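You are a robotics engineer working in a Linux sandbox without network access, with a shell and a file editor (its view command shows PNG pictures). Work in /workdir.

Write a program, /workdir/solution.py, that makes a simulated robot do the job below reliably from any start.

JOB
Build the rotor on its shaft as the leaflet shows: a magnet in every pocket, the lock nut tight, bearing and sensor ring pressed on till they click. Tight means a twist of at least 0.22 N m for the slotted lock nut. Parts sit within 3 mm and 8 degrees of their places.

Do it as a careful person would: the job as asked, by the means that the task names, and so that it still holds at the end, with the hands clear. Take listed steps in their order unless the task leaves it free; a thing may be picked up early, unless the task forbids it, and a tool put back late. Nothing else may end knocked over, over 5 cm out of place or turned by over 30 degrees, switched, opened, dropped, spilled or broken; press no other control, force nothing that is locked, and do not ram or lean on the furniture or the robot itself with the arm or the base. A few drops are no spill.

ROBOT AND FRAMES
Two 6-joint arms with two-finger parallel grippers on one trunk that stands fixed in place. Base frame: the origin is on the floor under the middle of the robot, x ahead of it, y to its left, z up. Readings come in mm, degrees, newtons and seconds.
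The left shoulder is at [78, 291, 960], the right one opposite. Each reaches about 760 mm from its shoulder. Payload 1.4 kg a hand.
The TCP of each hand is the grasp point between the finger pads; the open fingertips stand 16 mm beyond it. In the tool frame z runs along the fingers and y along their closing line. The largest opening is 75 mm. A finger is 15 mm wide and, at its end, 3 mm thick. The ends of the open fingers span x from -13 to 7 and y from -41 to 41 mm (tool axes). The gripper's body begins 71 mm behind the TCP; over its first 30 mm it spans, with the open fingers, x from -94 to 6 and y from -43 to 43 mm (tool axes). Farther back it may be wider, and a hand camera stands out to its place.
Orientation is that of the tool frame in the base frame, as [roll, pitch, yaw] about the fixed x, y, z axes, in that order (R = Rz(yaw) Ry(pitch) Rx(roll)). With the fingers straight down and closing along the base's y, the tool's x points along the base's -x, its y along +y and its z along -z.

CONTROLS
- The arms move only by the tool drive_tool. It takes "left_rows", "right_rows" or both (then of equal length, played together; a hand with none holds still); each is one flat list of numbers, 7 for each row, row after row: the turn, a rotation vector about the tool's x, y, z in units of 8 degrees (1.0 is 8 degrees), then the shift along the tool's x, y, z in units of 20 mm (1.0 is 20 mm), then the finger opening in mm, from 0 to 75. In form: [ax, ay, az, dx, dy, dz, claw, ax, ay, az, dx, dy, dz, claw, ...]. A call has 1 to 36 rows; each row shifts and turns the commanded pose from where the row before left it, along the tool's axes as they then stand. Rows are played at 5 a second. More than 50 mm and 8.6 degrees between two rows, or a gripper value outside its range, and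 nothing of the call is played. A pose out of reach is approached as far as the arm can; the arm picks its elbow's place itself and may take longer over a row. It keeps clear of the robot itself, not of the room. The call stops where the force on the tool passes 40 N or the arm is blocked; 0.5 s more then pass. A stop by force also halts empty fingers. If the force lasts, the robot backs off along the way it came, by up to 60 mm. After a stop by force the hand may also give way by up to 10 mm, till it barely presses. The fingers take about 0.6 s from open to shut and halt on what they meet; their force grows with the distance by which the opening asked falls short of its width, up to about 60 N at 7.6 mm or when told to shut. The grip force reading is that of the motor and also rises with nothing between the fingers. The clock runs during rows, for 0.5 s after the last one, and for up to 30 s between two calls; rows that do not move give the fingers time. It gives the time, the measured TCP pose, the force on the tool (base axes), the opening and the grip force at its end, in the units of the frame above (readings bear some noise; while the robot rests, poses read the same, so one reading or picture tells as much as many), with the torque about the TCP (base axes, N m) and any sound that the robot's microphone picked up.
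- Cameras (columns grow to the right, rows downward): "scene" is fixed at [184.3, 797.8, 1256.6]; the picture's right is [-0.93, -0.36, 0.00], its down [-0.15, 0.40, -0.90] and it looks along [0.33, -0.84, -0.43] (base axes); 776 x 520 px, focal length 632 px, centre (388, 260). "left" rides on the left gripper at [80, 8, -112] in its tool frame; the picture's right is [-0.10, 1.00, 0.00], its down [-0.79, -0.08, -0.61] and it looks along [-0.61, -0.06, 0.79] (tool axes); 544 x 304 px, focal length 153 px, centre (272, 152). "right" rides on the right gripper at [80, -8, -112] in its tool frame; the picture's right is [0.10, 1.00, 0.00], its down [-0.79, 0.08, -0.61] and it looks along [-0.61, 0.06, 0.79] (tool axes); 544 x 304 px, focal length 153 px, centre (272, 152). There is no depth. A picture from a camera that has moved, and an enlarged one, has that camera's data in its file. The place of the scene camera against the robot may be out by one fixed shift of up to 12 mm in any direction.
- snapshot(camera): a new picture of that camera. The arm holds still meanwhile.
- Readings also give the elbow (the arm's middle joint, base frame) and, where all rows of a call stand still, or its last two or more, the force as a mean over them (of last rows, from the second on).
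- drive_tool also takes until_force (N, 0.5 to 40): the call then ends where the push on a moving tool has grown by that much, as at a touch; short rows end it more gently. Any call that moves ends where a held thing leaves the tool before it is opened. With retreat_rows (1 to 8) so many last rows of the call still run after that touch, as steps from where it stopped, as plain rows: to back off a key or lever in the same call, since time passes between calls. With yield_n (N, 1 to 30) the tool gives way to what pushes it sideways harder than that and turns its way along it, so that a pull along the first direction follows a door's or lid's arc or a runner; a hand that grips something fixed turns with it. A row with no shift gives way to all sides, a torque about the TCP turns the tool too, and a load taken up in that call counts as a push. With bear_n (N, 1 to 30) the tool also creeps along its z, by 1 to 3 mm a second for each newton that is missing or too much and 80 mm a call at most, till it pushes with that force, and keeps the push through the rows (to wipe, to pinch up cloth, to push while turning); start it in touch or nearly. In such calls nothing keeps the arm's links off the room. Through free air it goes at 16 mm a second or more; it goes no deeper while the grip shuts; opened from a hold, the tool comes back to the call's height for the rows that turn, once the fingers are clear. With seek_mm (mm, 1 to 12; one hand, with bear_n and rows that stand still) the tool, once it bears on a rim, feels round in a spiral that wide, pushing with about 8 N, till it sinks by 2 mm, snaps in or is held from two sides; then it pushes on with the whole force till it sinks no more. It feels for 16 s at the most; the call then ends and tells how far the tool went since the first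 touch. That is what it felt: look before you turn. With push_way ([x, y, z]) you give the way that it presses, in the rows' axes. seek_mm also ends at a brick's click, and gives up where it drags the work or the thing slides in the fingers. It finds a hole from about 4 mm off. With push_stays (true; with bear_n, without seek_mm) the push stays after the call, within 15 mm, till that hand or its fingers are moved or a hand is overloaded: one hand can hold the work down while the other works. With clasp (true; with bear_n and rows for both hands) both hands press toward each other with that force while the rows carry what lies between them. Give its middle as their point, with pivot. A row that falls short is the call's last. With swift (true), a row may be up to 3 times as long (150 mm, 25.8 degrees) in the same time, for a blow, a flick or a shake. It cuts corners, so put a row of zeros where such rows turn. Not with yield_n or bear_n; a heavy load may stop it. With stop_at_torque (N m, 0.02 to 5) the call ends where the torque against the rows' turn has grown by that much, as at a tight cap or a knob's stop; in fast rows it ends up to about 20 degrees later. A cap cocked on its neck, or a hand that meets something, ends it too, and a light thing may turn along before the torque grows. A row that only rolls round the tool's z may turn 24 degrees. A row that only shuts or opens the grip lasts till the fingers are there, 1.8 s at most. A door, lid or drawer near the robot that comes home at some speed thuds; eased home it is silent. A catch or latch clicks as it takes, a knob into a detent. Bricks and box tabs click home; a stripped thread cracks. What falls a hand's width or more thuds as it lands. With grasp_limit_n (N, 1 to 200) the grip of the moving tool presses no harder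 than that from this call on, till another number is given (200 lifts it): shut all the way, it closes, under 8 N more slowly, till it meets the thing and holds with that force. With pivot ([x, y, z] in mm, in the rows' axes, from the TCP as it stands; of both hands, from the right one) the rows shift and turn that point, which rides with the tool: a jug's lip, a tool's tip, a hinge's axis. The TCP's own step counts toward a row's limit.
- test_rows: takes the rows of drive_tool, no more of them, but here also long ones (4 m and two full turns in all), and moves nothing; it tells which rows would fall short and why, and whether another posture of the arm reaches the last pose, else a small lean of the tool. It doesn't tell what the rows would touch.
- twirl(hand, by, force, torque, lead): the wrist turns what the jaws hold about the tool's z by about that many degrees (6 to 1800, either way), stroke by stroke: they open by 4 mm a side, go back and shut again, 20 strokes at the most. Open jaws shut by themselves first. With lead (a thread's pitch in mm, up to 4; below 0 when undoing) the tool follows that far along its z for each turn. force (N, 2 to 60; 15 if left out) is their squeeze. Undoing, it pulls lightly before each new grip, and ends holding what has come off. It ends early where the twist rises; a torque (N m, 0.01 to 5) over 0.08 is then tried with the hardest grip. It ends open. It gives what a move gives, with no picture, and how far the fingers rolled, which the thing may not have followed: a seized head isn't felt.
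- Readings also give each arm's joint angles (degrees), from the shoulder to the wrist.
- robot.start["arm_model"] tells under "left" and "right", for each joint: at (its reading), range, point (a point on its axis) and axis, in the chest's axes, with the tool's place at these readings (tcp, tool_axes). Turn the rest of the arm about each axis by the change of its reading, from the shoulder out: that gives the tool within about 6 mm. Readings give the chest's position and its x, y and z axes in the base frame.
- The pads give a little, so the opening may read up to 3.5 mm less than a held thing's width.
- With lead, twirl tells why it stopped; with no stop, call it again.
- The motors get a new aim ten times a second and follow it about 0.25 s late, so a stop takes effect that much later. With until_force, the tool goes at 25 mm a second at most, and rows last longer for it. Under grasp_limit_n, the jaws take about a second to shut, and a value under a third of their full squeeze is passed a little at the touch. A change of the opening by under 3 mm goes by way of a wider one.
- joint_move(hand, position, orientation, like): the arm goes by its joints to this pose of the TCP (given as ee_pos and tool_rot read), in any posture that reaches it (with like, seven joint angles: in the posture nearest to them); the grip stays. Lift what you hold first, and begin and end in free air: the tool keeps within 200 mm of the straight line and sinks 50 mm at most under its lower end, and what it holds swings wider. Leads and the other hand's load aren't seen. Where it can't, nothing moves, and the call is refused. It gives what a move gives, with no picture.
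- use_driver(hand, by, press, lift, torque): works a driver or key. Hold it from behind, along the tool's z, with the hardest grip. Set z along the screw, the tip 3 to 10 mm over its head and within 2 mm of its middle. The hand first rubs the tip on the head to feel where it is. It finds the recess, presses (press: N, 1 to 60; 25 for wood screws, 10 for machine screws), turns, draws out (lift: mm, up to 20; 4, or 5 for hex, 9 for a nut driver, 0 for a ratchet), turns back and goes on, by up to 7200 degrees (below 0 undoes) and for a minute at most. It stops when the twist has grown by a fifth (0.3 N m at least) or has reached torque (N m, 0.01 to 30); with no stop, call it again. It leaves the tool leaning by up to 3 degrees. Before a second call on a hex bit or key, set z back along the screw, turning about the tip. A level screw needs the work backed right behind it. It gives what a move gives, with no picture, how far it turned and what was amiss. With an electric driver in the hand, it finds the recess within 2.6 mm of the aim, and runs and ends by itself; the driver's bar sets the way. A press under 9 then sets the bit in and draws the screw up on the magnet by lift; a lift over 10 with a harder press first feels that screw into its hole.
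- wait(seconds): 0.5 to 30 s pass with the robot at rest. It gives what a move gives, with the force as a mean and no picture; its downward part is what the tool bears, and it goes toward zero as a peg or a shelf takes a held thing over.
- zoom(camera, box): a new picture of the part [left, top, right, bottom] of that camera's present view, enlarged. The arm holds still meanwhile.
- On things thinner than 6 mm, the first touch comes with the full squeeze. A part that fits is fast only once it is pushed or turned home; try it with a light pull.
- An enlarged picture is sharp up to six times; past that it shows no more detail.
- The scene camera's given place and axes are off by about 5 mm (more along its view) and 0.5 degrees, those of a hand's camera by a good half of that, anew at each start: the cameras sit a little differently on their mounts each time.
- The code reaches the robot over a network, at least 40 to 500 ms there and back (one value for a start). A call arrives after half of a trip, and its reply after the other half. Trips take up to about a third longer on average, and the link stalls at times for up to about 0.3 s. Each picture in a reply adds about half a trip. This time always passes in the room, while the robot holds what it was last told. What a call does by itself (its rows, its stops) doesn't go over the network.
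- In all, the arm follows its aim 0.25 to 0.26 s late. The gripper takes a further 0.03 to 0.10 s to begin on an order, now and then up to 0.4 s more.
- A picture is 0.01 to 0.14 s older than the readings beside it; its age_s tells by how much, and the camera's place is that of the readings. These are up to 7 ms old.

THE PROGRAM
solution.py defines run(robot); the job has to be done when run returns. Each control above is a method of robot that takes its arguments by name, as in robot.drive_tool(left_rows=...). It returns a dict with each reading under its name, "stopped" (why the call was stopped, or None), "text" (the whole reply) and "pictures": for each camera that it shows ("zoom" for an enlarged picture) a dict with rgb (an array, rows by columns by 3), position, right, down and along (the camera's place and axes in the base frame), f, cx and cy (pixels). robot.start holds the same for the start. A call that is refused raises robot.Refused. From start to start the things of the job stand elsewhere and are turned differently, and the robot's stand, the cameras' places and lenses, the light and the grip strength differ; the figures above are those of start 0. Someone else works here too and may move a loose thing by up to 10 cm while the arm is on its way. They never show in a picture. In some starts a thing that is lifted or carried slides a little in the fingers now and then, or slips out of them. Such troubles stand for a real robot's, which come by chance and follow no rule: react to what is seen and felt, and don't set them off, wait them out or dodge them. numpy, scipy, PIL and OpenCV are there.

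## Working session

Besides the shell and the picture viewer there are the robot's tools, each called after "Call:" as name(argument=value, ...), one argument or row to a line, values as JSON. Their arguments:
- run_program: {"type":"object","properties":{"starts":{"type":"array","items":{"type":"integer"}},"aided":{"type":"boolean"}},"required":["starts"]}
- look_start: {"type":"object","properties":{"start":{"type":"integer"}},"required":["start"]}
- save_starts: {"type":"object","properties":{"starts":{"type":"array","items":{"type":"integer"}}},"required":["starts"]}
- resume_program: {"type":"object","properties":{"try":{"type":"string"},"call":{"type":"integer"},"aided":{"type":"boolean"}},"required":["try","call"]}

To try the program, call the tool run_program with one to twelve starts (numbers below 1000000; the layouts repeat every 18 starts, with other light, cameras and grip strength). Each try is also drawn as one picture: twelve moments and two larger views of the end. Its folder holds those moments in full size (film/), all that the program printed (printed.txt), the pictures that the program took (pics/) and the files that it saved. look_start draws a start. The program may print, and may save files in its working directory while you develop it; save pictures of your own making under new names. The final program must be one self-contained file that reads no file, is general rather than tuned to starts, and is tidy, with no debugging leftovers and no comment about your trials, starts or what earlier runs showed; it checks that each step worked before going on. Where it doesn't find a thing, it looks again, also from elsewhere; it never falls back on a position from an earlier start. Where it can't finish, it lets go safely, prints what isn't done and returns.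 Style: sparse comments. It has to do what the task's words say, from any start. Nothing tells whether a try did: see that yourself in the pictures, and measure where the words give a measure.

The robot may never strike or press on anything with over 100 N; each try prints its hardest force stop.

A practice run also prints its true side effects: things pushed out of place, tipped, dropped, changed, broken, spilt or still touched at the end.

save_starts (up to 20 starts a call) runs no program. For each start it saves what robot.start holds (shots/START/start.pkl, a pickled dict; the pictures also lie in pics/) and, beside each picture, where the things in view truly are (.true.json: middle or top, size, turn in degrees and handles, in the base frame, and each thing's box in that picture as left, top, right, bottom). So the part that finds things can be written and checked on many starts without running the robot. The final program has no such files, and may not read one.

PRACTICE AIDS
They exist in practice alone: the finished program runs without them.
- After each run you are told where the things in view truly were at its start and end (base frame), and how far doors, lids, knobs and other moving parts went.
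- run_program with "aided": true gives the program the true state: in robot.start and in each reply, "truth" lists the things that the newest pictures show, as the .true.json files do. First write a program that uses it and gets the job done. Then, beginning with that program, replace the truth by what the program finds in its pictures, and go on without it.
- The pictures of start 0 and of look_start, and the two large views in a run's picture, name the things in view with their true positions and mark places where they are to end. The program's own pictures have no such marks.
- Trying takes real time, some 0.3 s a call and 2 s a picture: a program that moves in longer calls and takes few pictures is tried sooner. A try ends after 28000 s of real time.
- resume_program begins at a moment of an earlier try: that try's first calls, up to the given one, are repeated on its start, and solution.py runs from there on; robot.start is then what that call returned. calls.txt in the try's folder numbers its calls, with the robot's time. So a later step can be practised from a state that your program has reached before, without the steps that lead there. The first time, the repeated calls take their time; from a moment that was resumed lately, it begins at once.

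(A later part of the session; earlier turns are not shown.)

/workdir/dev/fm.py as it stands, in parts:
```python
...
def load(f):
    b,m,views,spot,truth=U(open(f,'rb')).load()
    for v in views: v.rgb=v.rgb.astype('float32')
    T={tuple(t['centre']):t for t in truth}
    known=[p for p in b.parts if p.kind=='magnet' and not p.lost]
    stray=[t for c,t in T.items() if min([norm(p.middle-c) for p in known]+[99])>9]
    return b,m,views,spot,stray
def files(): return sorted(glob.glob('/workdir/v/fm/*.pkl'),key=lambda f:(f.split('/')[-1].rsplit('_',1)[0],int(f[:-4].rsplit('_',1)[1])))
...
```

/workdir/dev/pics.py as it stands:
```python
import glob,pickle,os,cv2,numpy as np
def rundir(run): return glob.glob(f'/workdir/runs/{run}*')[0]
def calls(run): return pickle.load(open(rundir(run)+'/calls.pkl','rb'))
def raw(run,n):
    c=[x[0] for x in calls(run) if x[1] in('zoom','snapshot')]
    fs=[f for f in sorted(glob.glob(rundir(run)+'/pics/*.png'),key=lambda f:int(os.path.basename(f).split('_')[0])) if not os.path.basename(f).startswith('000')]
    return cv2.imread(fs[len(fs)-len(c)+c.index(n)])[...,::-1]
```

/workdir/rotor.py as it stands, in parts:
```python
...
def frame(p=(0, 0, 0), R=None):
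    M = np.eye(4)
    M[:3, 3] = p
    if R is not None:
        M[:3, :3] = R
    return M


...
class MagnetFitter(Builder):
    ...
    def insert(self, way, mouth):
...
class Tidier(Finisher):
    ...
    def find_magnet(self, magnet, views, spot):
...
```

```bash
cd /workdir; cat src/c_vision.py; sed -n 1,60p src/d_survey.py
```

```text
# ---------------------------------------------------------------- vision

class View:
    """A picture with its camera's pose and the things known to block it."""

    def __init__(self, picture, camera=None):
        self.rgb = np.asarray(picture["rgb"], np.float32)
        self.f, self.centre = float(picture["f"]), np.array([picture["cx"], picture["cy"]], float)
        if camera is None:
            camera = frame(picture["position"], np.array([picture[k] for k in ("right", "down", "along")]).T)
        self.camera = camera
        self.size = np.array(self.rgb.shape[1::-1])
        self.blockers = []
        self._responses = None

    def project(self, P):
        X = apply(inv(self.camera), P)
        return X[..., :2] / np.maximum(X[..., 2:], 1e-3) * self.f + self.centre

    def inside(self, uv, border=3):
        return ((uv > border) & (uv < self.size - border)).all(-1)

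    def sample(self, image, uv):
        grid = (np.atleast_3d(uv) if uv.ndim == 3 else uv[None]).astype(np.float32) - 0.5
        out = cv2.remap(image, grid[..., 0], grid[..., 1], cv2.INTER_LINEAR, borderMode=cv2.BORDER_REPLICATE)
        return out if uv.ndim == 3 else out[0]

    def blocked(self, P, blockers, grow=0.8):
        hidden = np.zeros(len(P), bool)
        for shape, M in blockers:
            back = inv(M)
            hidden |= shape.hides(apply(back, self.camera[:3, 3]), apply(back, P), grow)
        return hidden

    def responses(self):
        """How strongly each pixel looks like an edge, for eight directions."""
        if self._responses is None:
            soft = cv2.GaussianBlur(self.rgb, (0, 0), 1.0)
            gx, gy = cv2.Sobel(soft, -1, 1, 0) / 8, cv2.Sobel(soft, -1, 0, 1) / 8
            xx, xy, yy = (gx * gx).sum(2), (gx * gy).sum(2), (gy * gy).sum(2)
            power = xx + yy + 1e-6
            strength = power / (power + (1.0 + 0.03 * soft.mean(2)) ** 2)
            maps = []
            for a in np.arange(8) * math.pi / 8:
                c, s = math.cos(a), math.sin(a)
                maps.append(strength * ((xx * c * c + 2 * xy * c * s + yy * s * s) / power) ** 5)
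            maps = np.array(maps, np.float32)
            self._responses = [cv2.GaussianBlur(m, (0, 0), 1.3) for m in maps - 0.5 * maps.mean(0)]
        return self._responses

    def trace(self, shape, M, blockers=()):
        """The shape's visible edge samples: points, pixels, normals, shades and Jacobians."""
        K = inv(self.camera) @ M
        E = shape.edges(inv(K)[:3, 3])
        X, D = apply(K, E[:, :3]), E[:, 3:6] @ K[:3, :3].T
        depth = np.maximum(X[:, 2:], 1e-3)
        uv = X[:, :2] / depth * self.f + self.centre
        along = D[:, :2] - X[:, :2] / depth * D[:, 2:]
        length = norm(along, axis=1)
        keep = self.inside(uv) & (X[:, 2] > 10) & (length > 0.2)
        keep[keep] = ~self.blocked(apply(M, E[keep, :3]), list(self.blockers) + list(blockers))
        E, X, uv, along = E[keep], X[keep], uv[keep], along[keep] / length[keep, None]
        n = np.c_[-along[:, 1], along[:, 0]]
        a = (np.c_[n, -(n * X[:, :2]).sum(1) / X[:, 2]] * self.f / X[:, 2:]) @ K[:3, :3]
        return uv, n, E[:, 6], np.c_[a, np.radians(np.cross(E[:, :3], a))]

    def nearest_edges(self, uv, n, shade, reach):
        """Offset along each normal to the likeliest edge, and a weight for it."""
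        s = np.arange(-reach - 1.5, reach + 1.6, 0.5)
        spots = uv[:, None] + s[None, :, None] * n[:, None]
        t = np.c_[n[:, 1], -n[:, 0]][:, None] * 1.3
        profile = sum(self.sample(self.rgb, spots + k * t) for k in (-1, 0, 1)) / 3
        step = profile[:, 4:] - profile[:, :-4]
        g = norm(step, axis=2)
        a, b, c = g[:, :-2], g[:, 1:-1], g[:, 2:]
        valid = (b >= a) & (b >= c) & (step[:, 1:-1].sum(2) * shade[:, None] >= 0)
        s = s[3:-3]
        i = np.argmax(valid * np.sqrt(b) * np.exp(-0.7 * (s / reach) ** 2), 1)
        k = np.arange(len(uv))
        a, b, c = a[k, i], b[k, i], c[k, i]
        offset = s[i] + np.clip((a - c) / (2 * (a - 2 * b + c) - 1e-6), -1, 1) * 0.5
        floor = 4.0 + 0.06 * profile.mean((1, 2))
        return offset, valid[k, i] * b * b / (b * b + floor * floor)


class Fit:
    def __init__(self, pose, info, score, count):
        self.pose, self.info, self.score, self.count = pose, info, score, count


def prior_info(sigma):
    sigma = np.asarray(sigma, float)
    return np.diag(sigma ** -2.0) if sigma.ndim == 1 else inv(sigma)


def spread(pose, across, up, tilt, yaw):
    """Uncertainties given in the room's axes, as a covariance in the axes of this pose."""
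    R = np.kron(np.eye(2), pose[:3, :3])
    return R.T @ np.diag(np.array([across, across, up, tilt, tilt, yaw]) ** 2.0) @ R


def refine(views, shape, start, prior, sigma, blockers=(), reaches=(5, 3, 2, 2)):
    """Pulls the shape's edges onto those of the pictures, held near the prior pose."""
    M, held = start, prior_info(sigma)
    info, score, count = np.zeros((6, 6)), 0.0, 0
    for reach in reaches:
        rows = []
        for view in views:
            uv, n, shade, J = view.trace(shape, M, blockers)
            if len(uv):
                rows.append(np.c_[J, np.array(view.nearest_edges(uv, n, shade, reach)).T])
        if sum(map(len, rows)) < 12:
            return Fit(start, np.zeros((6, 6)), 0.0, 0)
        rows = np.vstack(rows)
        J, offset, weight = rows[:, :6], rows[:, 6], rows[:, 7]
        away, x = untwist(inv(prior) @ M), np.zeros(6)
        trust = min(1.0, 60 / len(J)) / (0.12 * reach) ** 2
        for scale in (0.6, 0.4, 0.3, 0.2, 0.2):
            w = trust * weight / (1 + ((offset - J @ x) / (scale * reach)) ** 2)
            info = J.T @ (J * w[:, None])
            x = np.linalg.solve(info + held, J.T @ (w * offset) - held @ away)
        M = M @ twist(x)
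        score, count = float((weight * np.exp(-(offset - J @ x) ** 2)).mean()), len(J)
    return Fit(M, info, score, count)


def best_shift(view, shape, M, span, blockers):
    """Slides the shape across the line of sight, by up to span mm, to where its edges match best."""
    uv, n, _, _ = view.trace(shape, M, blockers)
    if len(uv) < 12:
        return -1.0, M
    pick = np.linspace(0, len(uv) - 1, min(len(uv), 160)).astype(int)
    depth = np.clip(apply(inv(view.camera), apply(M, [0, 0, getattr(shape, "height", 0)]))[2], 30, None)
    r = int(np.clip(span * view.f / depth, 2, 110))
    maps = view.responses()
    total = np.zeros((2 * r + 1, 2 * r + 1), np.float32)
    bins = np.round(np.arctan2(n[pick, 1], n[pick, 0]) * 8 / math.pi).astype(int) % 8
    for (u, v), k in zip(uv[pick].astype(int), bins):
        patch = maps[k][max(v - r, 0):v + r + 1, max(u - r, 0):u + r + 1]
        top, left = max(r - v, 0), max(r - u, 0)
        total[top:top + patch.shape[0], left:left + patch.shape[1]] += patch
    axis = np.linspace(-1, 1, 2 * r + 1) ** 2
    total *= 1 - 0.08 * (axis[:, None] + axis)
    v, u = np.unravel_index(total.argmax(), total.shape)
    shift = view.camera[:3, :2] @ [u - r, v - r] * depth / view.f
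    return total.max() / len(pick), frame(shift) @ M


def locate(view, shape, prior, sigma, span, variants=None, blockers=(), keep=3):
    """Searches round the prior pose (and variants of it, in its own axes) and refines the best."""
    variants = [np.eye(4)] if variants is None else variants
    rough = sorted(((*best_shift(view, shape, prior @ V, span, blockers), i) for i, V in enumerate(variants)),
                   key=lambda r: -r[0])[:keep]
    fits = [refine([view], shape, M, prior @ variants[i], sigma, blockers, (7, 5, 3, 2, 2)) for _, M, i in rough]
    _, M, i = rough[0]
    fits.append(refine([view], shape, M, prior @ variants[i], sigma, blockers, (14, 10, 7, 5, 3, 2, 2)))
    return max(fits, key=lambda f: f.score)


def turns(period, step):
    return [upright(0, 0, 0, a) for a in np.arange(-period / 2, period / 2, step)] if period else None


# ---------------------------------------------------------------- finding things on the table

TINTS = {"table": (0, 0), "gold": (0.44, -0.40), "orange": (0.45, -0.16), "blue": (0.17, 0.42),
         "cream": (0.32, -0.11), "white": (0.32, -0.04), "steel": (0.24, 0.07)}
LOOKS = {"fixture": (["orange"], 30, 52, 14), "tray": (["cream", "white"], 0, 40, 11), "disc": (["gold"], 13, 27, 8),
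         "stack": (["steel", "white"], 0, 27, 26), "ring": (["blue"], 6, 15, 10),
         "nut": (["steel", "white"], 8, 14, 11), "bearing": (["steel", "white"], 7, 15, 10),
         "magnet": (["steel", "white"], 0, 9, 4)}
CELL = 2.0
GRID = np.stack(np.meshgrid(np.arange(200, 860, CELL), np.arange(-700, 700, CELL), indexing="ij"), -1)
LEAFLET_HALF, LEAFLET_SLOPE = 211.0, np.array([0.5, 0.0, 0.866])


def tint_map(view):
    """For each pixel the index of its tint, judged against the table's colour."""
    logs = np.log(cv2.GaussianBlur(view.rgb, (0, 0), 0.7) + 8)
    chroma = np.dstack([logs[..., 0] - logs[..., 1], logs[..., 2] - logs[..., 1]])
    green = chroma[(chroma[..., 0] < -0.1) & (abs(chroma[..., 1] - 0.07) < 0.22)]
    if len(green) < 200:
        return np.full(chroma.shape[:2], -1, np.float32)
    chroma = chroma - np.median(green, 0)
    tints = np.argmin([norm(chroma - tint, axis=2) for tint in TINTS.values()], 0).astype(np.float32)
    light, bare = logs.mean(2), tinted(tints, ["table"])
    around = cv2.blur(light * bare, (41, 41)) / (cv2.blur(bare, (41, 41)) + 1e-6)
    tints[(bare > 0) & (light < around - 0.45)] = list(TINTS).index("steel")
    return tints


def tinted(tints, names):
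    return np.isin(tints, [list(TINTS).index(n) for n in names]).astype(np.float32)


def bareness(view):
    """For each cell of the plan: 1 if the picture shows bare table there, -1 if something else, 0 if it is hidden."""
    P = np.dstack([GRID, np.full(GRID.shape[:2], TABLE)])
    uv = view.project(P)
    seen = view.inside(uv)
    seen[seen] = ~view.blocked(P[seen], view.blockers, 5)
    return np.where(view.sample(tinted(tint_map(view), ["table"]), uv) > 0.5, 1, -1) * seen


def find_table(views):
    """The table's edges as lines whose normals point outwards."""
    votes = np.array([bareness(view) for view in views])
    bare = cv2.erode(((votes.min(0) >= 0) & (votes.max(0) > 0)).astype(np.uint8), np.ones((3, 3), np.uint8))
    _, labels, stats, _ = cv2.connectedComponentsWithStats(bare)
    areas = stats[:, cv2.CC_STAT_AREA] * (np.arange(len(stats)) > 0)
    return ConvexHull(GRID[areas[labels] > 0.1 * areas.max()]).equations


def annulus_mean(plan, inner, outer):
    k = np.arange(-int(outer / CELL), int(outer / CELL) + 1) * CELL
    r = np.hypot(*np.meshgrid(k, k))
    kernel = ((r >= inner) & (r <= outer)).astype(np.float32)
    return cv2.filter2D(plan, -1, kernel / kernel.sum(), borderType=cv2.BORDER_CONSTANT)


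def candidates(view, tints, kind, most=4):
    """Places on the table where the colours suit this kind of thing, likeliest first."""
    names, inner, outer, height = LOOKS[kind]
```

```bash
cd /workdir; cat dev/fm.py; echo ------; cat dev/fm2.py; echo -----; sed -n 60,106p src/d_survey.py; python3 - <<'E'
import sys;sys.path.insert(0,'dev')
import pics
c={x[0]:x for x in pics.calls('047_start92')}
for t in c[309][3]['truth']:
    if 'stack' in t['name'] or 'bearing' in t['name']: print(t)
E
```

```text
from wrap import *
import rotor as R
from rotor import *
def load(f):
    b,m,views,spot,truth=U(open(f,'rb')).load()
    for v in views: v.rgb=v.rgb.astype('float32')
    T={tuple(t['centre']):t for t in truth}
    known=[p for p in b.parts if p.kind=='magnet' and not p.lost]
    stray=[t for c,t in T.items() if min([norm(p.middle-c) for p in known]+[99])>9]
    return b,m,views,spot,stray
def files(): return sorted(glob.glob('/workdir/v/fm/*.pkl'),key=lambda f:(f.split('/')[-1].rsplit('_',1)[0],int(f[:-4].rsplit('_',1)[1])))
if __name__=='__main__':
    for f in files():
        b,m,views,spot,stray=load(f)
        print(f.split('/')[-1][:-4],len(views),spot.round(),[(t['centre'],t['tilt']) for t in stray if norm(np.array(t['centre'][:2])-spot)<150])
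------
from fm import *
import base
R.note=lambda *a: print(*a)
ims=[]
for name in sys.argv[1:]:
    b,m,views,spot,stray=load(f'/workdir/v/fm/041_start{name}.pkl' if len(name)<8 else f'/workdir/v/fm/{name}.pkl')
    m.pose=frame();t0=time.time();print(name,end=' ');ok=b.find_magnet(m,views,spot)
    for v in (views+views[-1:]*2)[:3]:
        items=[(p.shape,p.pose,(),(0,0,255)) for p in b.standing() if norm(p.spot-spot)<190]+([(m.shape,m.pose,(),(255,0,0))] if ok else [])
        im=draw(v,items,1);cv2.putText(im,name,(4,16),0,.55,(255,255,0),2);ims.append(cv2.resize(im,(500,280),interpolation=cv2.INTER_AREA))
base.sheet(ims,3,'a')
-----
    names, inner, outer, height = LOOKS[kind]
    uv = view.project(np.dstack([GRID, np.full(GRID.shape[:2], TABLE + height)]))
    seen = view.inside(uv, 1)
    own, bare = (view.sample(tinted(tints, n), uv) * seen for n in (names, ["table"]))
    reach = 84 if kind == "tray" else outer + 6
    score = annulus_mean(own, inner, outer) * (0.15 + 0.85 * annulus_mean(bare, reach, reach + 10))
    places = []
    while len(places) < most and score.max() > 0.27:
        spot = GRID[np.unravel_index(score.argmax(), score.shape)]
        places.append(spot)
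        score[norm(GRID - spot, axis=2) < 1.8 * outer + 10] = 0
    return places


def find_leaflet(views):
    """The pose of the leaflet's foot line, x pointing backwards, and how well it fits."""
    def face(s, t):
        return LEAFLET_SLOPE * t + [0, s, 0]

    across, heights = np.linspace(-1, 1, 12) * (LEAFLET_HALF - 8), (10, 35, 60, 85, 110)
    white = [face(s, 7) for s in across] + [face(k * (LEAFLET_HALF - 6), t) for k in (-1, 1) for t in heights]
    bare = [(-7, s, 0) for s in across] + [face(k * (LEAFLET_HALF + 7), t) for k in (-1, 1) for t in heights]
    probes, sign = np.array(white + bare), np.repeat([1, -1], len(white))
    best, best_score = np.array([700.0, 0.0, 0.0]), 0.0
    for blur, ranges in ((2.5, (np.arange(-160, 161, 10), np.arange(-450, 451, 15), np.arange(-48, 49, 4))),
                         (1.0, (np.arange(-12, 13, 2), np.arange(-18, 19, 3), np.arange(-4, 4.1, 0.5)))):
        masks = [cv2.GaussianBlur(tinted(t, ["white", "cream"]) - tinted(t, ["table"]), (0, 0), blur) for _, t in views]
        spots = np.array([(best[0] + x, best[1] + y, TABLE) for x in ranges[0] for y in ranges[1]])
        results = []
        for yaw in best[2] + ranges[2]:
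            P = spots[:, None] + probes @ rot_z(yaw).T
            score = np.zeros(len(spots))
            for (view, _), mask in zip(views, masks):
                uv = view.project(P)
                score += (view.sample(mask, uv) * view.inside(uv) * sign).mean(1) / len(views)
            results.append((score.max(), *spots[score.argmax(), :2], yaw))
        best_score, *best = max(results)
    return upright(best[0], best[1], TABLE, best[2]), best_score


class Leaflet:
    face = Hull([LEAFLET_SLOPE * t + [x, s * LEAFLET_HALF, 0] for t, x in ((0, 0), (305, 0), (0, 190)) for s in (-1, 1)])

    def hides(self, eye, P, grow):
        return self.face.hides(eye, P, grow)


{'name': 'lamination stack', 'centre': [530.0, 100.0, 812.0], 'size': [58.0, 58.0, 26.0], 'yaw': -91.0, 'tilt': 0, 'foot_top_z': [799.0, 825.0]}
{'name': 'lamination stack', 'centre': [322.0, 143.0, 753.0], 'size': [58.0, 58.0, 26.0], 'yaw': 80.0, 'tilt': 180, 'foot_top_z': [740.0, 766.0]}
```

```bash
cd /workdir; cat src/h_build.py src/i_magnets.py
```

```text
# ---------------------------------------------------------------- discs and stacks

COLLAR = 51.0
KEY_TOP = 113.0
LEDGES = [SHAFT_TOP, 142.0, 131.0, 116.0, KEY_TOP]
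SLACK = {"disc": 3.0, "stack": 3.0, "nut": 2.5, "bearing": 1.3, "ring": 0.7}


class Builder(Picker):

    def built(self):
        return [p for p in self.parts if p.built]

    def top_stack(self):
        return max(self.all("stack", True), key=lambda p: p.pose[2, 3])

    def top(self):
        """Height above the table at which the next part will sit."""
        return COLLAR + sum(p.shape.height for p in self.built() if p.kind in ("disc", "stack"))

    def drop(self, way):
        """How far above its seat a part must be let go for the hand to clear the shaft's end."""
        room = 72 / math.cos(math.radians(way.lean)) + way.grip.height - 3
        return max(0.0, SHAFT_TOP - self.top() - room)

    def ways_onto_shaft(self, kind):
        seat = self.fixture.pose @ frame((0, 0, self.top()))
        ways = self.ways(kind, seat, self.obstacles(*self.built()), SHAFT_TOP + 16 - self.top())
        return charged(ways, lambda way: (min(0, way.lean - 25) / 20) ** 2 + (self.drop(way) / 17) ** 2)

    def see_shaft(self, arm, part=None):
        """The fixture's pose as this hand sees it now; a held part is measured in the same picture."""
        shape, top = FIXTURE, self.top()
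        points = circle(48, 14, step=20)[:, :3]
        capped = top > KEY_TOP and not (part and part.kind == "disc")
        if capped:
            body = Cylinder(29, COLLAR, top)
            shape = Shape([FIXTURE.fixed, circle(29, top, step=2), circle(29, top - 8, step=2)],
                          FIXTURE.solids + [body], FIXTURE.round_solids + [body])
            points = np.vstack([circle(29, top - 14, step=15)[:, :3], [0, 0, SHAFT_TOP]])
        points = apply(self.fixture.pose, points)
        if arm.held:
            arm.held.pose = arm.pose @ arm.grip
        if arm.held or part:
            points = np.vstack([points, (arm.held or part).outer_points()])
        view = self.look(arm.side, padded(points, 5))
        if arm.held:
            self.check_hold(arm, view, 6)
        covered = [p for p in self.built() if capped and p.kind in ("disc", "stack", "magnet")]
        fit = locate(view, shape, self.fixture.pose, [3, 3, 2, 0.3, 0.3, 0.5], 6, None, self.blockers(self.fixture, *covered))
        return (fit.pose if fit.score > 0.5 else self.fixture.pose), view

    def measure(self, arm, part):
        """How high a part that was let go sits on the shaft, and the fixture's pose as seen with it."""
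        F, view = self.see_shaft(arm, part)
        prior, sigma = F @ inv(self.fixture.pose) @ part.pose, [0.5, 0.5, 4, 0.4, 0.4, 5]
        fit = locate(view, part.shape, prior, sigma, 4, turns(90, 6) if part.kind == "nut" else None, self.blockers(part), 6)
        if fit.score < 0.45:
            return None, F
        part.pose = self.fixture.pose @ inv(F) @ fit.pose
        return (inv(F) @ fit.pose)[2, 3], F

    def thread_on(self, arm, until):
        """Works the held part down over the shaft's steps, to below this height; gives the fixture's pose for it."""
        kind, foot = arm.held.kind, arm.grip[:3, 3]
        turn = upright(0, 0, 0, 0 if kind in GRIP_ANGLES else yaw_of(inv(self.fixture.pose) @ arm.pose @ arm.grip))
        twists, pushes = itertools.cycle([-5, 5, -10, 10]), itertools.cycle([2.5, 4.5, 7.0])
        for k in range(24):
            F = self.see_shaft(arm)[0] @ turn
            at = inv(F) @ arm.held.pose
            height, off = at[2, 3], at[:3, 3] * [1, 1, 0]
            note("at", untwist(at))
            if height < until:
                return F @ upright(0, 0, 0, yaw_of(at))
            if height > SHAFT_TOP - 1 and k > 8:
                break
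            resting = min(abs(height - z) for z in LEDGES) < 1.0
            if height > SHAFT_TOP + 1 and k < 4 and (norm(off) > SLACK[kind] or tilt_of(at) > 2):
                self.steer(arm, F @ frame((0, 0, SHAFT_TOP + 4)) @ inv(arm.grip), foot, SLACK[kind] / 2)
            elif resting and height < KEY_TOP + 1:
                arm.move(F @ upright(0, 0, KEY_TOP - 7, next(twists)) @ inv(arm.grip), 2)
            elif resting:
                push = F[:3, :3] @ (-off * (1 + next(pushes) / max(norm(off), 0.3)) - 6 * UP)
                arm.follow([arm.joints + arm.step_for(foot, push)], 1.5, learn=False)
            elif kind == "ring":
                arm.lower(foot, height - until + 3)
            else:
                below = max(until - 4, next(z for z in (137, 123, 106) if z < height - 3))
                arm.move(F @ frame((0, 0, below)) @ inv(arm.grip), 5, learn=False)
        raise Trouble(f"a {kind} does not go down the shaft")

    def add_keyed(self, kind):
        ways_in = self.ways_onto_shaft(kind)
        plans = {p: paired(self.ways_out(p), ways_in) for p in self.all(kind)}
        part = min(plans, key=lambda p: plans[p].cost if plans[p] else math.inf)
        way = self.fetch(part, ways_in)
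        arm, seat = way.arm, self.top()
        self.travel(arm, arm.solve(self.fixture.pose @ frame((0, 0, SHAFT_TOP + 16)) @ inv(arm.grip)))
        F = self.thread_on(arm, max(KEY_TOP - 4, seat + 1))
        arm.move(F @ frame((0, 0, seat + self.drop(way))) @ inv(arm.grip), 8, learn=False)
        self.let_go(arm, 75)
        part.pose, part.built = self.fixture.pose @ frame((0, 0, seat)), True
        arm.rise(25)
        height, _ = self.measure(arm, part)
        note("SEAT", seat, height)
        if height is None or height > seat + 1.8:
            part.built = False
            part.lose()
            raise Trouble(f"a {kind} is not seen on its seat")
        part.pose = self.fixture.pose @ frame((0, 0, seat))


# ---------------------------------------------------------------- magnets

TIPPED = rot_y(8)  # a magnet enters with its leading edge lowest
ENTRY_AIMS = [(-3.4, 0), (-3.4, 0), (-3.8, 0.5), (-3.8, -0.5), (-2.2, 0), (-4.8, 0), (-3.4, 1.0), (-3.4, -1.0)]
POCKET_TOP = Shape([outline(rectangle(-2.5, 2.5, -8.5, 8.5), 0, 0, 0.9, 1.0)], [])


def leading_edge(grip):
    return np.array([(MAGNET_SIZE[:2].sum() - grip.width) / 2, 0.0, 0.0])


def tipped_at(mouth, grip, x, y=0.0):
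    return mouth @ frame(leading_edge(grip) + [x, y, 0], TIPPED) @ frame(-leading_edge(grip))


def mouth_of(stack_pose, k):
    return stack_pose @ upright(0, 0, SHAPES["stack"].height, POCKET_ANGLES[k]) @ frame((POCKET_RADIUS, 0, 0))


class MagnetFitter(Builder):

    def ways_into_pocket(self, mouth):
        def stance(at, grip):
            return tipped_at(raised(at, -6), grip, -0.5), grip.width + (4 if grip is FACE_GRIP else 0), -0.6

        ways = self.ways("magnet", mouth, self.obstacles(), 30, stance)
        return charged(ways, lambda way: (min(0, way.lean - 25) / 20) ** 2 + repeats(way, self.top_stack().tried))

    def next_magnet(self, stack, pockets):
        """The magnet and pocket to do next, such that the later ones are left with suitable magnets too."""
        mouths = [mouth_of(stack.pose, k) for k in pockets]
        if self.all("stack"):
            mouths += [raised(mouth_of(stack.pose, k), stack.shape.height) for k in range(6)]
        magnets = self.all("magnet")
        ways_out, ways_in = [self.ways_out(m) for m in magnets], [self.ways_into_pocket(m) for m in mouths]
        plans = [[paired(out, into) for out in ways_out] for into in ways_in]
        costs = np.array([[plan.cost if plan else 60 for plan in row] for row in plans])
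        pairs = [(i, j) for i, j in zip(*linear_sum_assignment(costs)) if i < len(pockets)]
        i, j = min(pairs, key=lambda p: costs[p] + (20 if plans[p[0]][p[1]] and self.parked(plans[p[0]][p[1]].pick.arm) else 0))
        return magnets[j], pockets[i], ways_in[i]

    def add_magnet(self):
        stack = self.top_stack()
        magnet, k, ways_in = self.next_magnet(stack, stack.empty)
        way = self.fetch(magnet, ways_in)
        self.insert(way, facing(mouth_of(stack.pose, k), way))
        magnet.pose = raised(mouth_of(stack.pose, k), -MAGNET_SIZE[2])
        if not self.filled(way.arm, stack, k):
            magnet.lose()
            raise Trouble("a magnet missed its pocket")
        self.note_filled(magnet, stack, k)

    def note_filled(self, magnet, stack, k):
        magnet.pose, magnet.built = raised(mouth_of(stack.pose, k), -MAGNET_SIZE[2]), True
        stack.empty.remove(k)

    def filled(self, arm, stack, k):
        """Whether a magnet's light top lies flush in this pocket."""
        inside = np.array([(x, y, 0) for x in (-1, 0, 1) for y in range(-6, 7, 2)])
        for q in [None] + list(self.lookouts(arm))[::-1]:
            if q is not None:
                self.travel(arm, q)
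            eye = self.lens[arm.side]
            eye.camera, blockers = arm.pose @ arm.mount, [(FIXTURE, self.fixture.pose), (HandShape(arm.width), arm.pose)]
            if eye.blocked(apply(mouth_of(stack.pose, k), inside), blockers, 1.5).mean() > 0.3:
                continue
            view = self.look(arm.side, padded(stack.outer_points(), 8))
            fit = locate(view, stack.shape, stack.pose, [5, 5, 5, 0.5, 0.5, 2], 6, None, blockers)
            if fit.score < 0.5:
                continue
            mouth = mouth_of(fit.pose, k)
            light, face = (np.median(view.sample(view.rgb, view.project(P[~view.blocked(P, blockers)])))
                           for P in (apply(mouth, inside), apply(fit.pose, circle(26.8, 26)[:, :3])))
            top = refine([view], POCKET_TOP, mouth, mouth, [0.4, 0.4, 0.4, 0.3, 0.3, 1.5], blockers, (3, 2, 2))
            note("filled", light / face, top.score)
            return light > 0.6 * face and top.score > 0.5
        raise Trouble("a pocket cannot be seen")

    def see_pocket(self, arm, mouth):
        """The pocket's mouth as this hand sees it now."""
        stack, magnet = self.top_stack(), arm.held
        magnet.pose = arm.pose @ arm.grip
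        view = self.look(arm.side, padded(np.vstack([magnet.outer_points(), stack.outer_points()]), 3))
        fit = locate(view, stack.shape, stack.pose, [5, 5, 5, 0.5, 0.5, 2], 6, None, self.blockers(stack))
        if fit.score < 0.45:
            raise Trouble("the stack is not seen under the magnet")
        return fit.pose @ inv(stack.pose) @ mouth

    def insert(self, way, mouth):
        arm, tried = way.arm, self.top_stack().tried
        tried.append(way)
        self.travel(arm, arm.solve(raised(tipped_at(mouth, way.grip, -3), 22) @ inv(arm.facing)))
        self.check_hold(arm)
        seen = self.see_pocket(arm, mouth)
        for aim in ENTRY_AIMS:
            seen = self.enter(way, mouth, seen, aim)
            depth = -apply(inv(seen) @ arm.pose @ arm.facing, leading_edge(way.grip))[2]
            note(" seen", untwist(inv(seen) @ arm.pose @ arm.facing))
            if depth > 3:
                break
            arm.follow([arm.joints + arm.step_for(arm.grip[:3, 3], UP * (4 + depth))], 4)
        else:
            raise Trouble("a magnet does not go into its pocket")
        tried.pop()
        self.let_go(arm, way.grip.width + 6)
        arm.rise(28)

    def enter(self, way, mouth, seen, aim):
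        """Lands the held magnet's leading edge in the pocket and drags it in; gives the mouth as last seen."""
        arm = way.arm
        edge = apply(arm.facing, leading_edge(way.grip))

        def at():
            return apply(inv(seen) @ arm.pose, edge) - leading_edge(way.grip)

        def above(height):
            return frame(-arm.drift(edge)[0] * height) @ tipped_at(seen, way.grip, *aim) @ inv(arm.facing)

        arm.move(above(7), 8)
        seen = self.see_pocket(arm, mouth)
        note(" hover", at())
        for _ in range(5):
            height = at()[2]
            miss = apply(above(np.clip(height, 2.5, 8)), edge) - apply(arm.pose, edge)
            turn = -yaw_of(inv(seen) @ arm.pose @ arm.facing)
            if (abs(miss @ seen[:3, :2]) < [1.5, 0.5]).all() and abs(turn) < 1.5 and height > 0.7:
                break
            arm.trim(edge, miss, turn)
            note(" trim", at())
        for _ in range(3):
            if at()[2] > 0.3:
                arm.lower(edge, at()[2] + 2.5)
        note(" touch", at())
        for reach in (0.5, 3.5, 7.0):
            x, y, z = at()
            steps = [arm.step_for(edge, seen[:3, :3] @ [reach - x, -y, depth - z]) for depth in (min(z, 0) - 3, -11)]
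            arm.follow(arm.joints + steps, 2, abs(steps[-1]) > 0.01, learn=False)
            note(" drag", at())
            if at()[2] < -4.5 or at()[0] > -1:
                break
        return self.see_pocket(arm, mouth)
```

```bash
cd /workdir/dev; cat > fm5.py <<'E'
from fm import *
import multiprocessing as mp
def one(f):
    b,m,views,spot,stray=load(f);out=[]
    R.note=lambda *a: out.append(a)
    m.pose=frame();t0=time.time();ok=b.find_magnet(m,views,spot)
    a=out[-1];near=[(t['centre'],t['tilt']) for t in stray if norm(np.array(t['centre'][:2])-spot)<75]
    d=min([norm(a[2][0]-np.array(t['centre'])) for t in stray]+[99]) if a[2] else 99
    return '%-16s %d %s %.2f d%4.1f %s %s | %s %.0fs'%(f.split('/')[-1][:-4],len(views),'Y' if ok else '-',a[1],d,a[2] and a[2][0].round(),a[2] and a[2][1].round(1),near,time.time()-t0)
if __name__=='__main__':
    cv2.setNumThreads(1)
    for l in mp.Pool(2).imap(one,files()): print(l,flush=True)
E
OMP_NUM_THREADS=1 timeout 560 python3 fm5.py | cut -c1-170
```

```text
041_start22_191  3 Y 0.76 d11.5 [567. 205. 750.] [-0. -0.  1.] | [([570.0, 171.0, 752.0], 0), ([547.0, 249.0, 756.0], 0), ([575.0, 210.0, 756.0], 0)] 6s
041_start22_234  3 - 0.32 d77.4 [532. 100. 757.] [-0.6  0.5 -0.5] | [([554.0, 58.0, 837.0], 0), ([552.0, 50.0, 813.0], 0)] 22s
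041_start22_241  3 - 0.51 d56.8 [562. 114. 828.] [-0.9  0.2 -0.4] | [([554.0, 58.0, 837.0], 0), ([552.0, 50.0, 813.0], 0)] 23s
041_start22_259  3 - 0.50 d99.0 [683. 477. 744.] [-1.   0.   0.3] | [] 19s
041_start22_265  3 - 0.48 d99.0 [685. 474. 742.] [-1.  0.  0.] | [] 16s
041_start22_271  3 - 0.12 d19.8 [606. 277. 754.] [ 0. -0.  1.] | [([558.0, 316.0, 756.0], 0)] 1s
041_start22_281  1 - 0.10 d39.0 [538. 282. 754.] [ 0. -0.  1.] | [] 0s
041_start22_288  3 Y 0.54 d31.7 [438. -99. 750.] [-0.7  0.5  0.5] | [([412.0, -122.0, 756.0], 0), ([404.0, -169.0, 756.0], 0)] 19s
041_start22_319  3 - 0.00 d99.0 None None | [([424.0, -73.0, 756.0], 0), ([417.0, -120.0, 756.0], 11)] 1s
041_start22_338  3 - 0.49 d99.0 [684. 477. 744.] [-1.   0.   0.3] | [] 18s
041_start22_344  3 - 0.45 d99.0 [681. 471. 747.] [-0.9  0.2 -0.4] | [] 19s
041_start22_350  3 - 0.10 d37.7 [541. 282. 753.] [ 0. -0.  1.] | [] 1s
041_start22_356  3 - 0.13 d18.9 [605. 277. 754.] [-0.  0.  1.] | [([558.0, 316.0, 756.0], 0)] 1s
041_start22_365  1 - 0.10 d38.9 [537. 283. 755.] [-0.  0.  1.] | [] 0s
041_start22_372  3 - 0.52 d99.0 [ 547. -619.  751.] [-0.  0. -1.] | [] 17s
041_start22_378  3 - 0.36 d99.0 [ 470. -627.  753.] [ 0.1  0.5 -0.8] | [] 17s
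041_start22_398  3 - 0.30 d99.0 [373. 376. 747.] [-0.1  1.  -0.1] | [] 19s
041_start22_405  3 - 0.00 d99.0 None None | [([376.0, -67.0, 756.0], 0), ([370.0, -114.0, 756.0], 0), ([364.0, -162.0, 756.0], 0), ([424.0, -73.0, 756.0], 0), ([417.0, -1
041_start22_411  3 - 0.00 d99.0 None None | [([376.0, -67.0, 756.0], 0), ([370.0, -114.0, 756.0], 0), ([424.0, -73.0, 756.0], 0), ([417.0, -120.0, 756.0], 11)] 1s
041_start22_418  3 - 0.33 d68.9 [518.  70. 757.] [-0.8  0.3  0.5] | [([554.0, 58.0, 837.0], 0), ([552.0, 50.0, 813.0], 0)] 21s
041_start22_424  3 - 0.40 d93.3 [516.  84. 756.] [-0.9  0.4  0.3] | [([554.0, 58.0, 837.0], 0)] 20s
041_start22_430  3 - 0.34 d69.1 [542. 113. 777.] [-0.6  0.6 -0.6] | [([554.0, 58.0, 837.0], 0), ([552.0, 50.0, 813.0], 0)] 19s
041_start22_436  3 - 0.32 d83.0 [519.  96. 752.] [-0.7  0.7  0.2] | [([570.0, 171.0, 752.0], 0), ([554.0, 58.0, 837.0], 0)] 19s
041_start22_442  3 - 0.28 d45.3 [537. 277. 747.] [-0.9  0.1  0.5] | [([558.0, 316.0, 756.0], 0), ([586.0, 277.0, 756.0], 0)] 13s
041_start22_448  3 - 0.30 d59.6 [499. 316. 747.] [-0.8  0.2  0.6] | [([558.0, 316.0, 756.0], 0), ([586.0, 277.0, 756.0], 0)] 10s
041_start22_460  1 - 0.00 d99.0 None None | [] 0s
041_start22_464  2 Y 0.58 d99.0 [739. 178. 756.] [-0.7 -0.   0.7] | [] 11s
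041_start23_223  3 Y 0.87 d13.1 [371. 180. 741.] [-1. -0. -0.] | [([454.0, 186.0, 756.0], 0), ([370.0, 167.0, 742.0], 90), ([399.0, 107.0, 756.0], 0), ([493.0, 158.0, 756
041_start23_276  3 - 0.47 d24.7 [ 457. -268.  760.] [-0.  1.  0.] | [([436.0, -282.0, 760.0], 90), ([452.0, -341.0, 756.0], 0), ([487.0, -283.0, 756.0], 0), ([498.0, -330
041_start23_308  3 - 0.47 d99.0 [ 529. -739.  752.] [-0. -0.  1.] | [] 16s
041_start23_314  3 - 0.34 d99.0 [ 273. -137.  762.] [-0.3  0.3 -0.9] | [] 17s
041_start23_320  3 - 0.46 d99.0 [ 314. -614.  765.] [-0.1  1.  -0.3] | [] 16s
041_start23_326  3 - 0.24 d64.6 [ 315. -357.  765.] [-0.5  0.5  0.7] | [] 18s
041_start23_341  3 - 0.10 d25.4 [ 461. -280.  755.] [-0. -0.  1.] | [] 1s
041_start23_347  3 - 0.10 d25.4 [ 461. -280.  755.] [-0. -0.  1.] | [] 1s
041_start23_353  3 Y 0.58 d24.2 [ 456. -269.  759.] [-0.  1.  0.] | [([436.0, -282.0, 760.0], 90), ([452.0, -341.0, 756.0], 0), ([487.0, -283.0, 756.0], 0), ([498.0, -330
041_start23_384  3 Y 0.59 d27.3 [ 531. -361.  754.] [-0. -0.  1.] | [([463.0, -388.0, 756.0], 0), ([498.0, -330.0, 756.0], 0), ([509.0, -377.0, 756.0], 0)] 5s
041_start23_606  1 - 0.00 d99.0 None None | [([590.0, -119.0, 813.0], 180), ([558.0, -100.0, 813.0], 0)] 0s
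041_start23_625  3 Y 0.89 d26.6 [ 563. -236.  741.] [-1. -0. -0.] | [([544.0, -255.0, 742.0], 90)] 6s
041_start24_152  3 Y 0.73 d 5.1 [ 497. -202.  755.] [-0. -0.  1.] | [([501.0, -205.0, 756.0], 0)] 1s
041_start24_173  3 - 0.44 d99.0 [ 553. -164.  752.] [-0.6 -0.  -0.8] | [] 11s
041_start24_193  3 Y 0.54 d61.6 [ 715. -114.  752.] [-0.8  0.4 -0.4] | [([655.0, -105.0, 742.0], 90)] 21s
041_start24_206  1 - 0.10 d99.0 [ 497. -201.  756.] [-0. -0.  1.] | [([655.0, -105.0, 742.0], 90)] 0s
041_start24_226  3 Y 0.57 d57.8 [708. -88. 758.] [-0.8  0.4 -0.4] | [([655.0, -105.0, 742.0], 90)] 22s
041_start34_138  3 Y 0.60 d 8.1 [579. 133. 751.] [-0.  0.  1.] | [([584.0, 127.0, 752.0], 0)] 16s
041_start34_156  3 Y 0.83 d 8.3 [598. 145. 741.] [-1. -0. -0.] | [([603.0, 139.0, 742.0], 90)] 7s
041_start34_238  3 Y 0.74 d 6.3 [ 478. -122.  756.] [0. 0. 1.] | [([480.0, -128.0, 756.0], 0)] 1s
041_start34_255  3 Y 0.70 d 6.3 [ 478. -122.  757.] [0. 0. 1.] | [([480.0, -128.0, 756.0], 0)] 1s
041_start34_295  3 Y 0.66 d 5.6 [ 468. -219.  756.] [-0. -0.  1.] | [([469.0, -224.0, 756.0], 0)] 1s
041_start34_398  3 Y 0.67 d 5.3 [ 432. -116.  758.] [ 0.   0.8 -0.5] | [([433.0, -121.0, 757.0], 57)] 7s
```

```bash
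cd /workdir; sed -n 28,140p src/a_geom.py | grep -v "^$" | head -90
```

```text
class Hopeless(Exception):
    """The job cannot be finished."""
class Stopped(Trouble):
    """The robot ended a move early."""
# ---------------------------------------------------------------- geometry
def rot_x(a):
    c, s = math.cos(math.radians(a)), math.sin(math.radians(a))
    return np.array([[1, 0, 0], [0, c, -s], [0, s, c]])
def rot_y(a):
    c, s = math.cos(math.radians(a)), math.sin(math.radians(a))
    return np.array([[c, 0, s], [0, 1, 0], [-s, 0, c]])
def rot_z(a):
    c, s = math.cos(math.radians(a)), math.sin(math.radians(a))
    return np.array([[c, -s, 0], [s, c, 0], [0, 0, 1]])
def rot(v):
    return cv2.Rodrigues(np.radians(np.asarray(v, float)))[0]
def rotvec(R):
    return Rotation.from_matrix(R).as_rotvec(degrees=True)
def frame(p=(0, 0, 0), R=None):
    M = np.eye(4)
    M[:3, 3] = p
    if R is not None:
        M[:3, :3] = R
    return M
def upright(x, y, z, yaw=0.0):
    return frame((x, y, z), rot_z(yaw))
def twist(x):
    return frame(x[:3], rot(x[3:6]))
def untwist(M):
    return np.r_[M[:3, 3], rotvec(M[:3, :3])]
def apply(M, P):
    return np.asarray(P, float) @ M[:3, :3].T + M[:3, 3]
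def raised(M, dz):
    return frame((0, 0, dz)) @ M
def yaw_of(M):
    return math.degrees(math.atan2(M[1, 0] - M[0, 1], M[0, 0] + M[1, 1]))
def tilt_of(M):
    return math.degrees(math.acos(min(1.0, M[2, 2])))
def headed(grip):
    """A frame in the tool's axes, turned about its z till its x is along the hand's heading."""
    return grip @ upright(0, 0, 0, math.degrees(math.atan2(-grip[1, 0], grip[1, 1])))
def lattice(*axes):
    return np.array(list(itertools.product(*axes)), float)
def wrap(a, period=360.0):
    return (a + period / 2) % period - period / 2
def between(A, B, t):
    return A @ twist(untwist(inv(A) @ B) * t)
# ---------------------------------------------------------------- kinematics
DOWN = np.diag([-1.0, 1.0, -1.0])
SHOULDER = {"left": np.array([60.0, 300.0, 960.0]), "right": np.array([60.0, -300.0, 960.0])}
WRIST_TO_TCP = np.array([44.0, 0.0, 166.3])
UPPER_ARM, FOREARM, WRIST_LINK = 264.0, np.array([245.0, 0.0, 60.0]), 74.0
Q_MIN = np.array([-100.0, -88.0, 26.0, -88.0, -88.0, -118.0])
Q_MAX = np.array([100.0, 118.0, 170.0, 88.0, 88.0, 118.0])
def leaning(yaw, lean):
    """Tool axes with a level closing line and the fingers pointing down and towards yaw."""
    return rot_z(yaw) @ DOWN @ rot_y(-lean)
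def links(side, q):
    """Shoulder, elbow, first and second wrist joint, and the tool's pose."""
    swing, pitch = rot_z(q[0]), rot_y(q[1] + q[2] + q[3] - 180)
    shoulder = SHOULDER[side] + swing[:, 0] * 20
    elbow = shoulder + swing @ rot_y(q[1])[:, 2] * UPPER_ARM
    knuckle = elbow + swing @ rot_y(q[1] + q[2] - 90) @ FOREARM
    wrist = knuckle - swing @ pitch[:, 2] * WRIST_LINK
    R = swing @ pitch @ rot_x(q[4]) @ rot_z(q[5]) @ DOWN
    return shoulder, elbow, knuckle, wrist, frame(wrist + R @ WRIST_TO_TCP, R)
```

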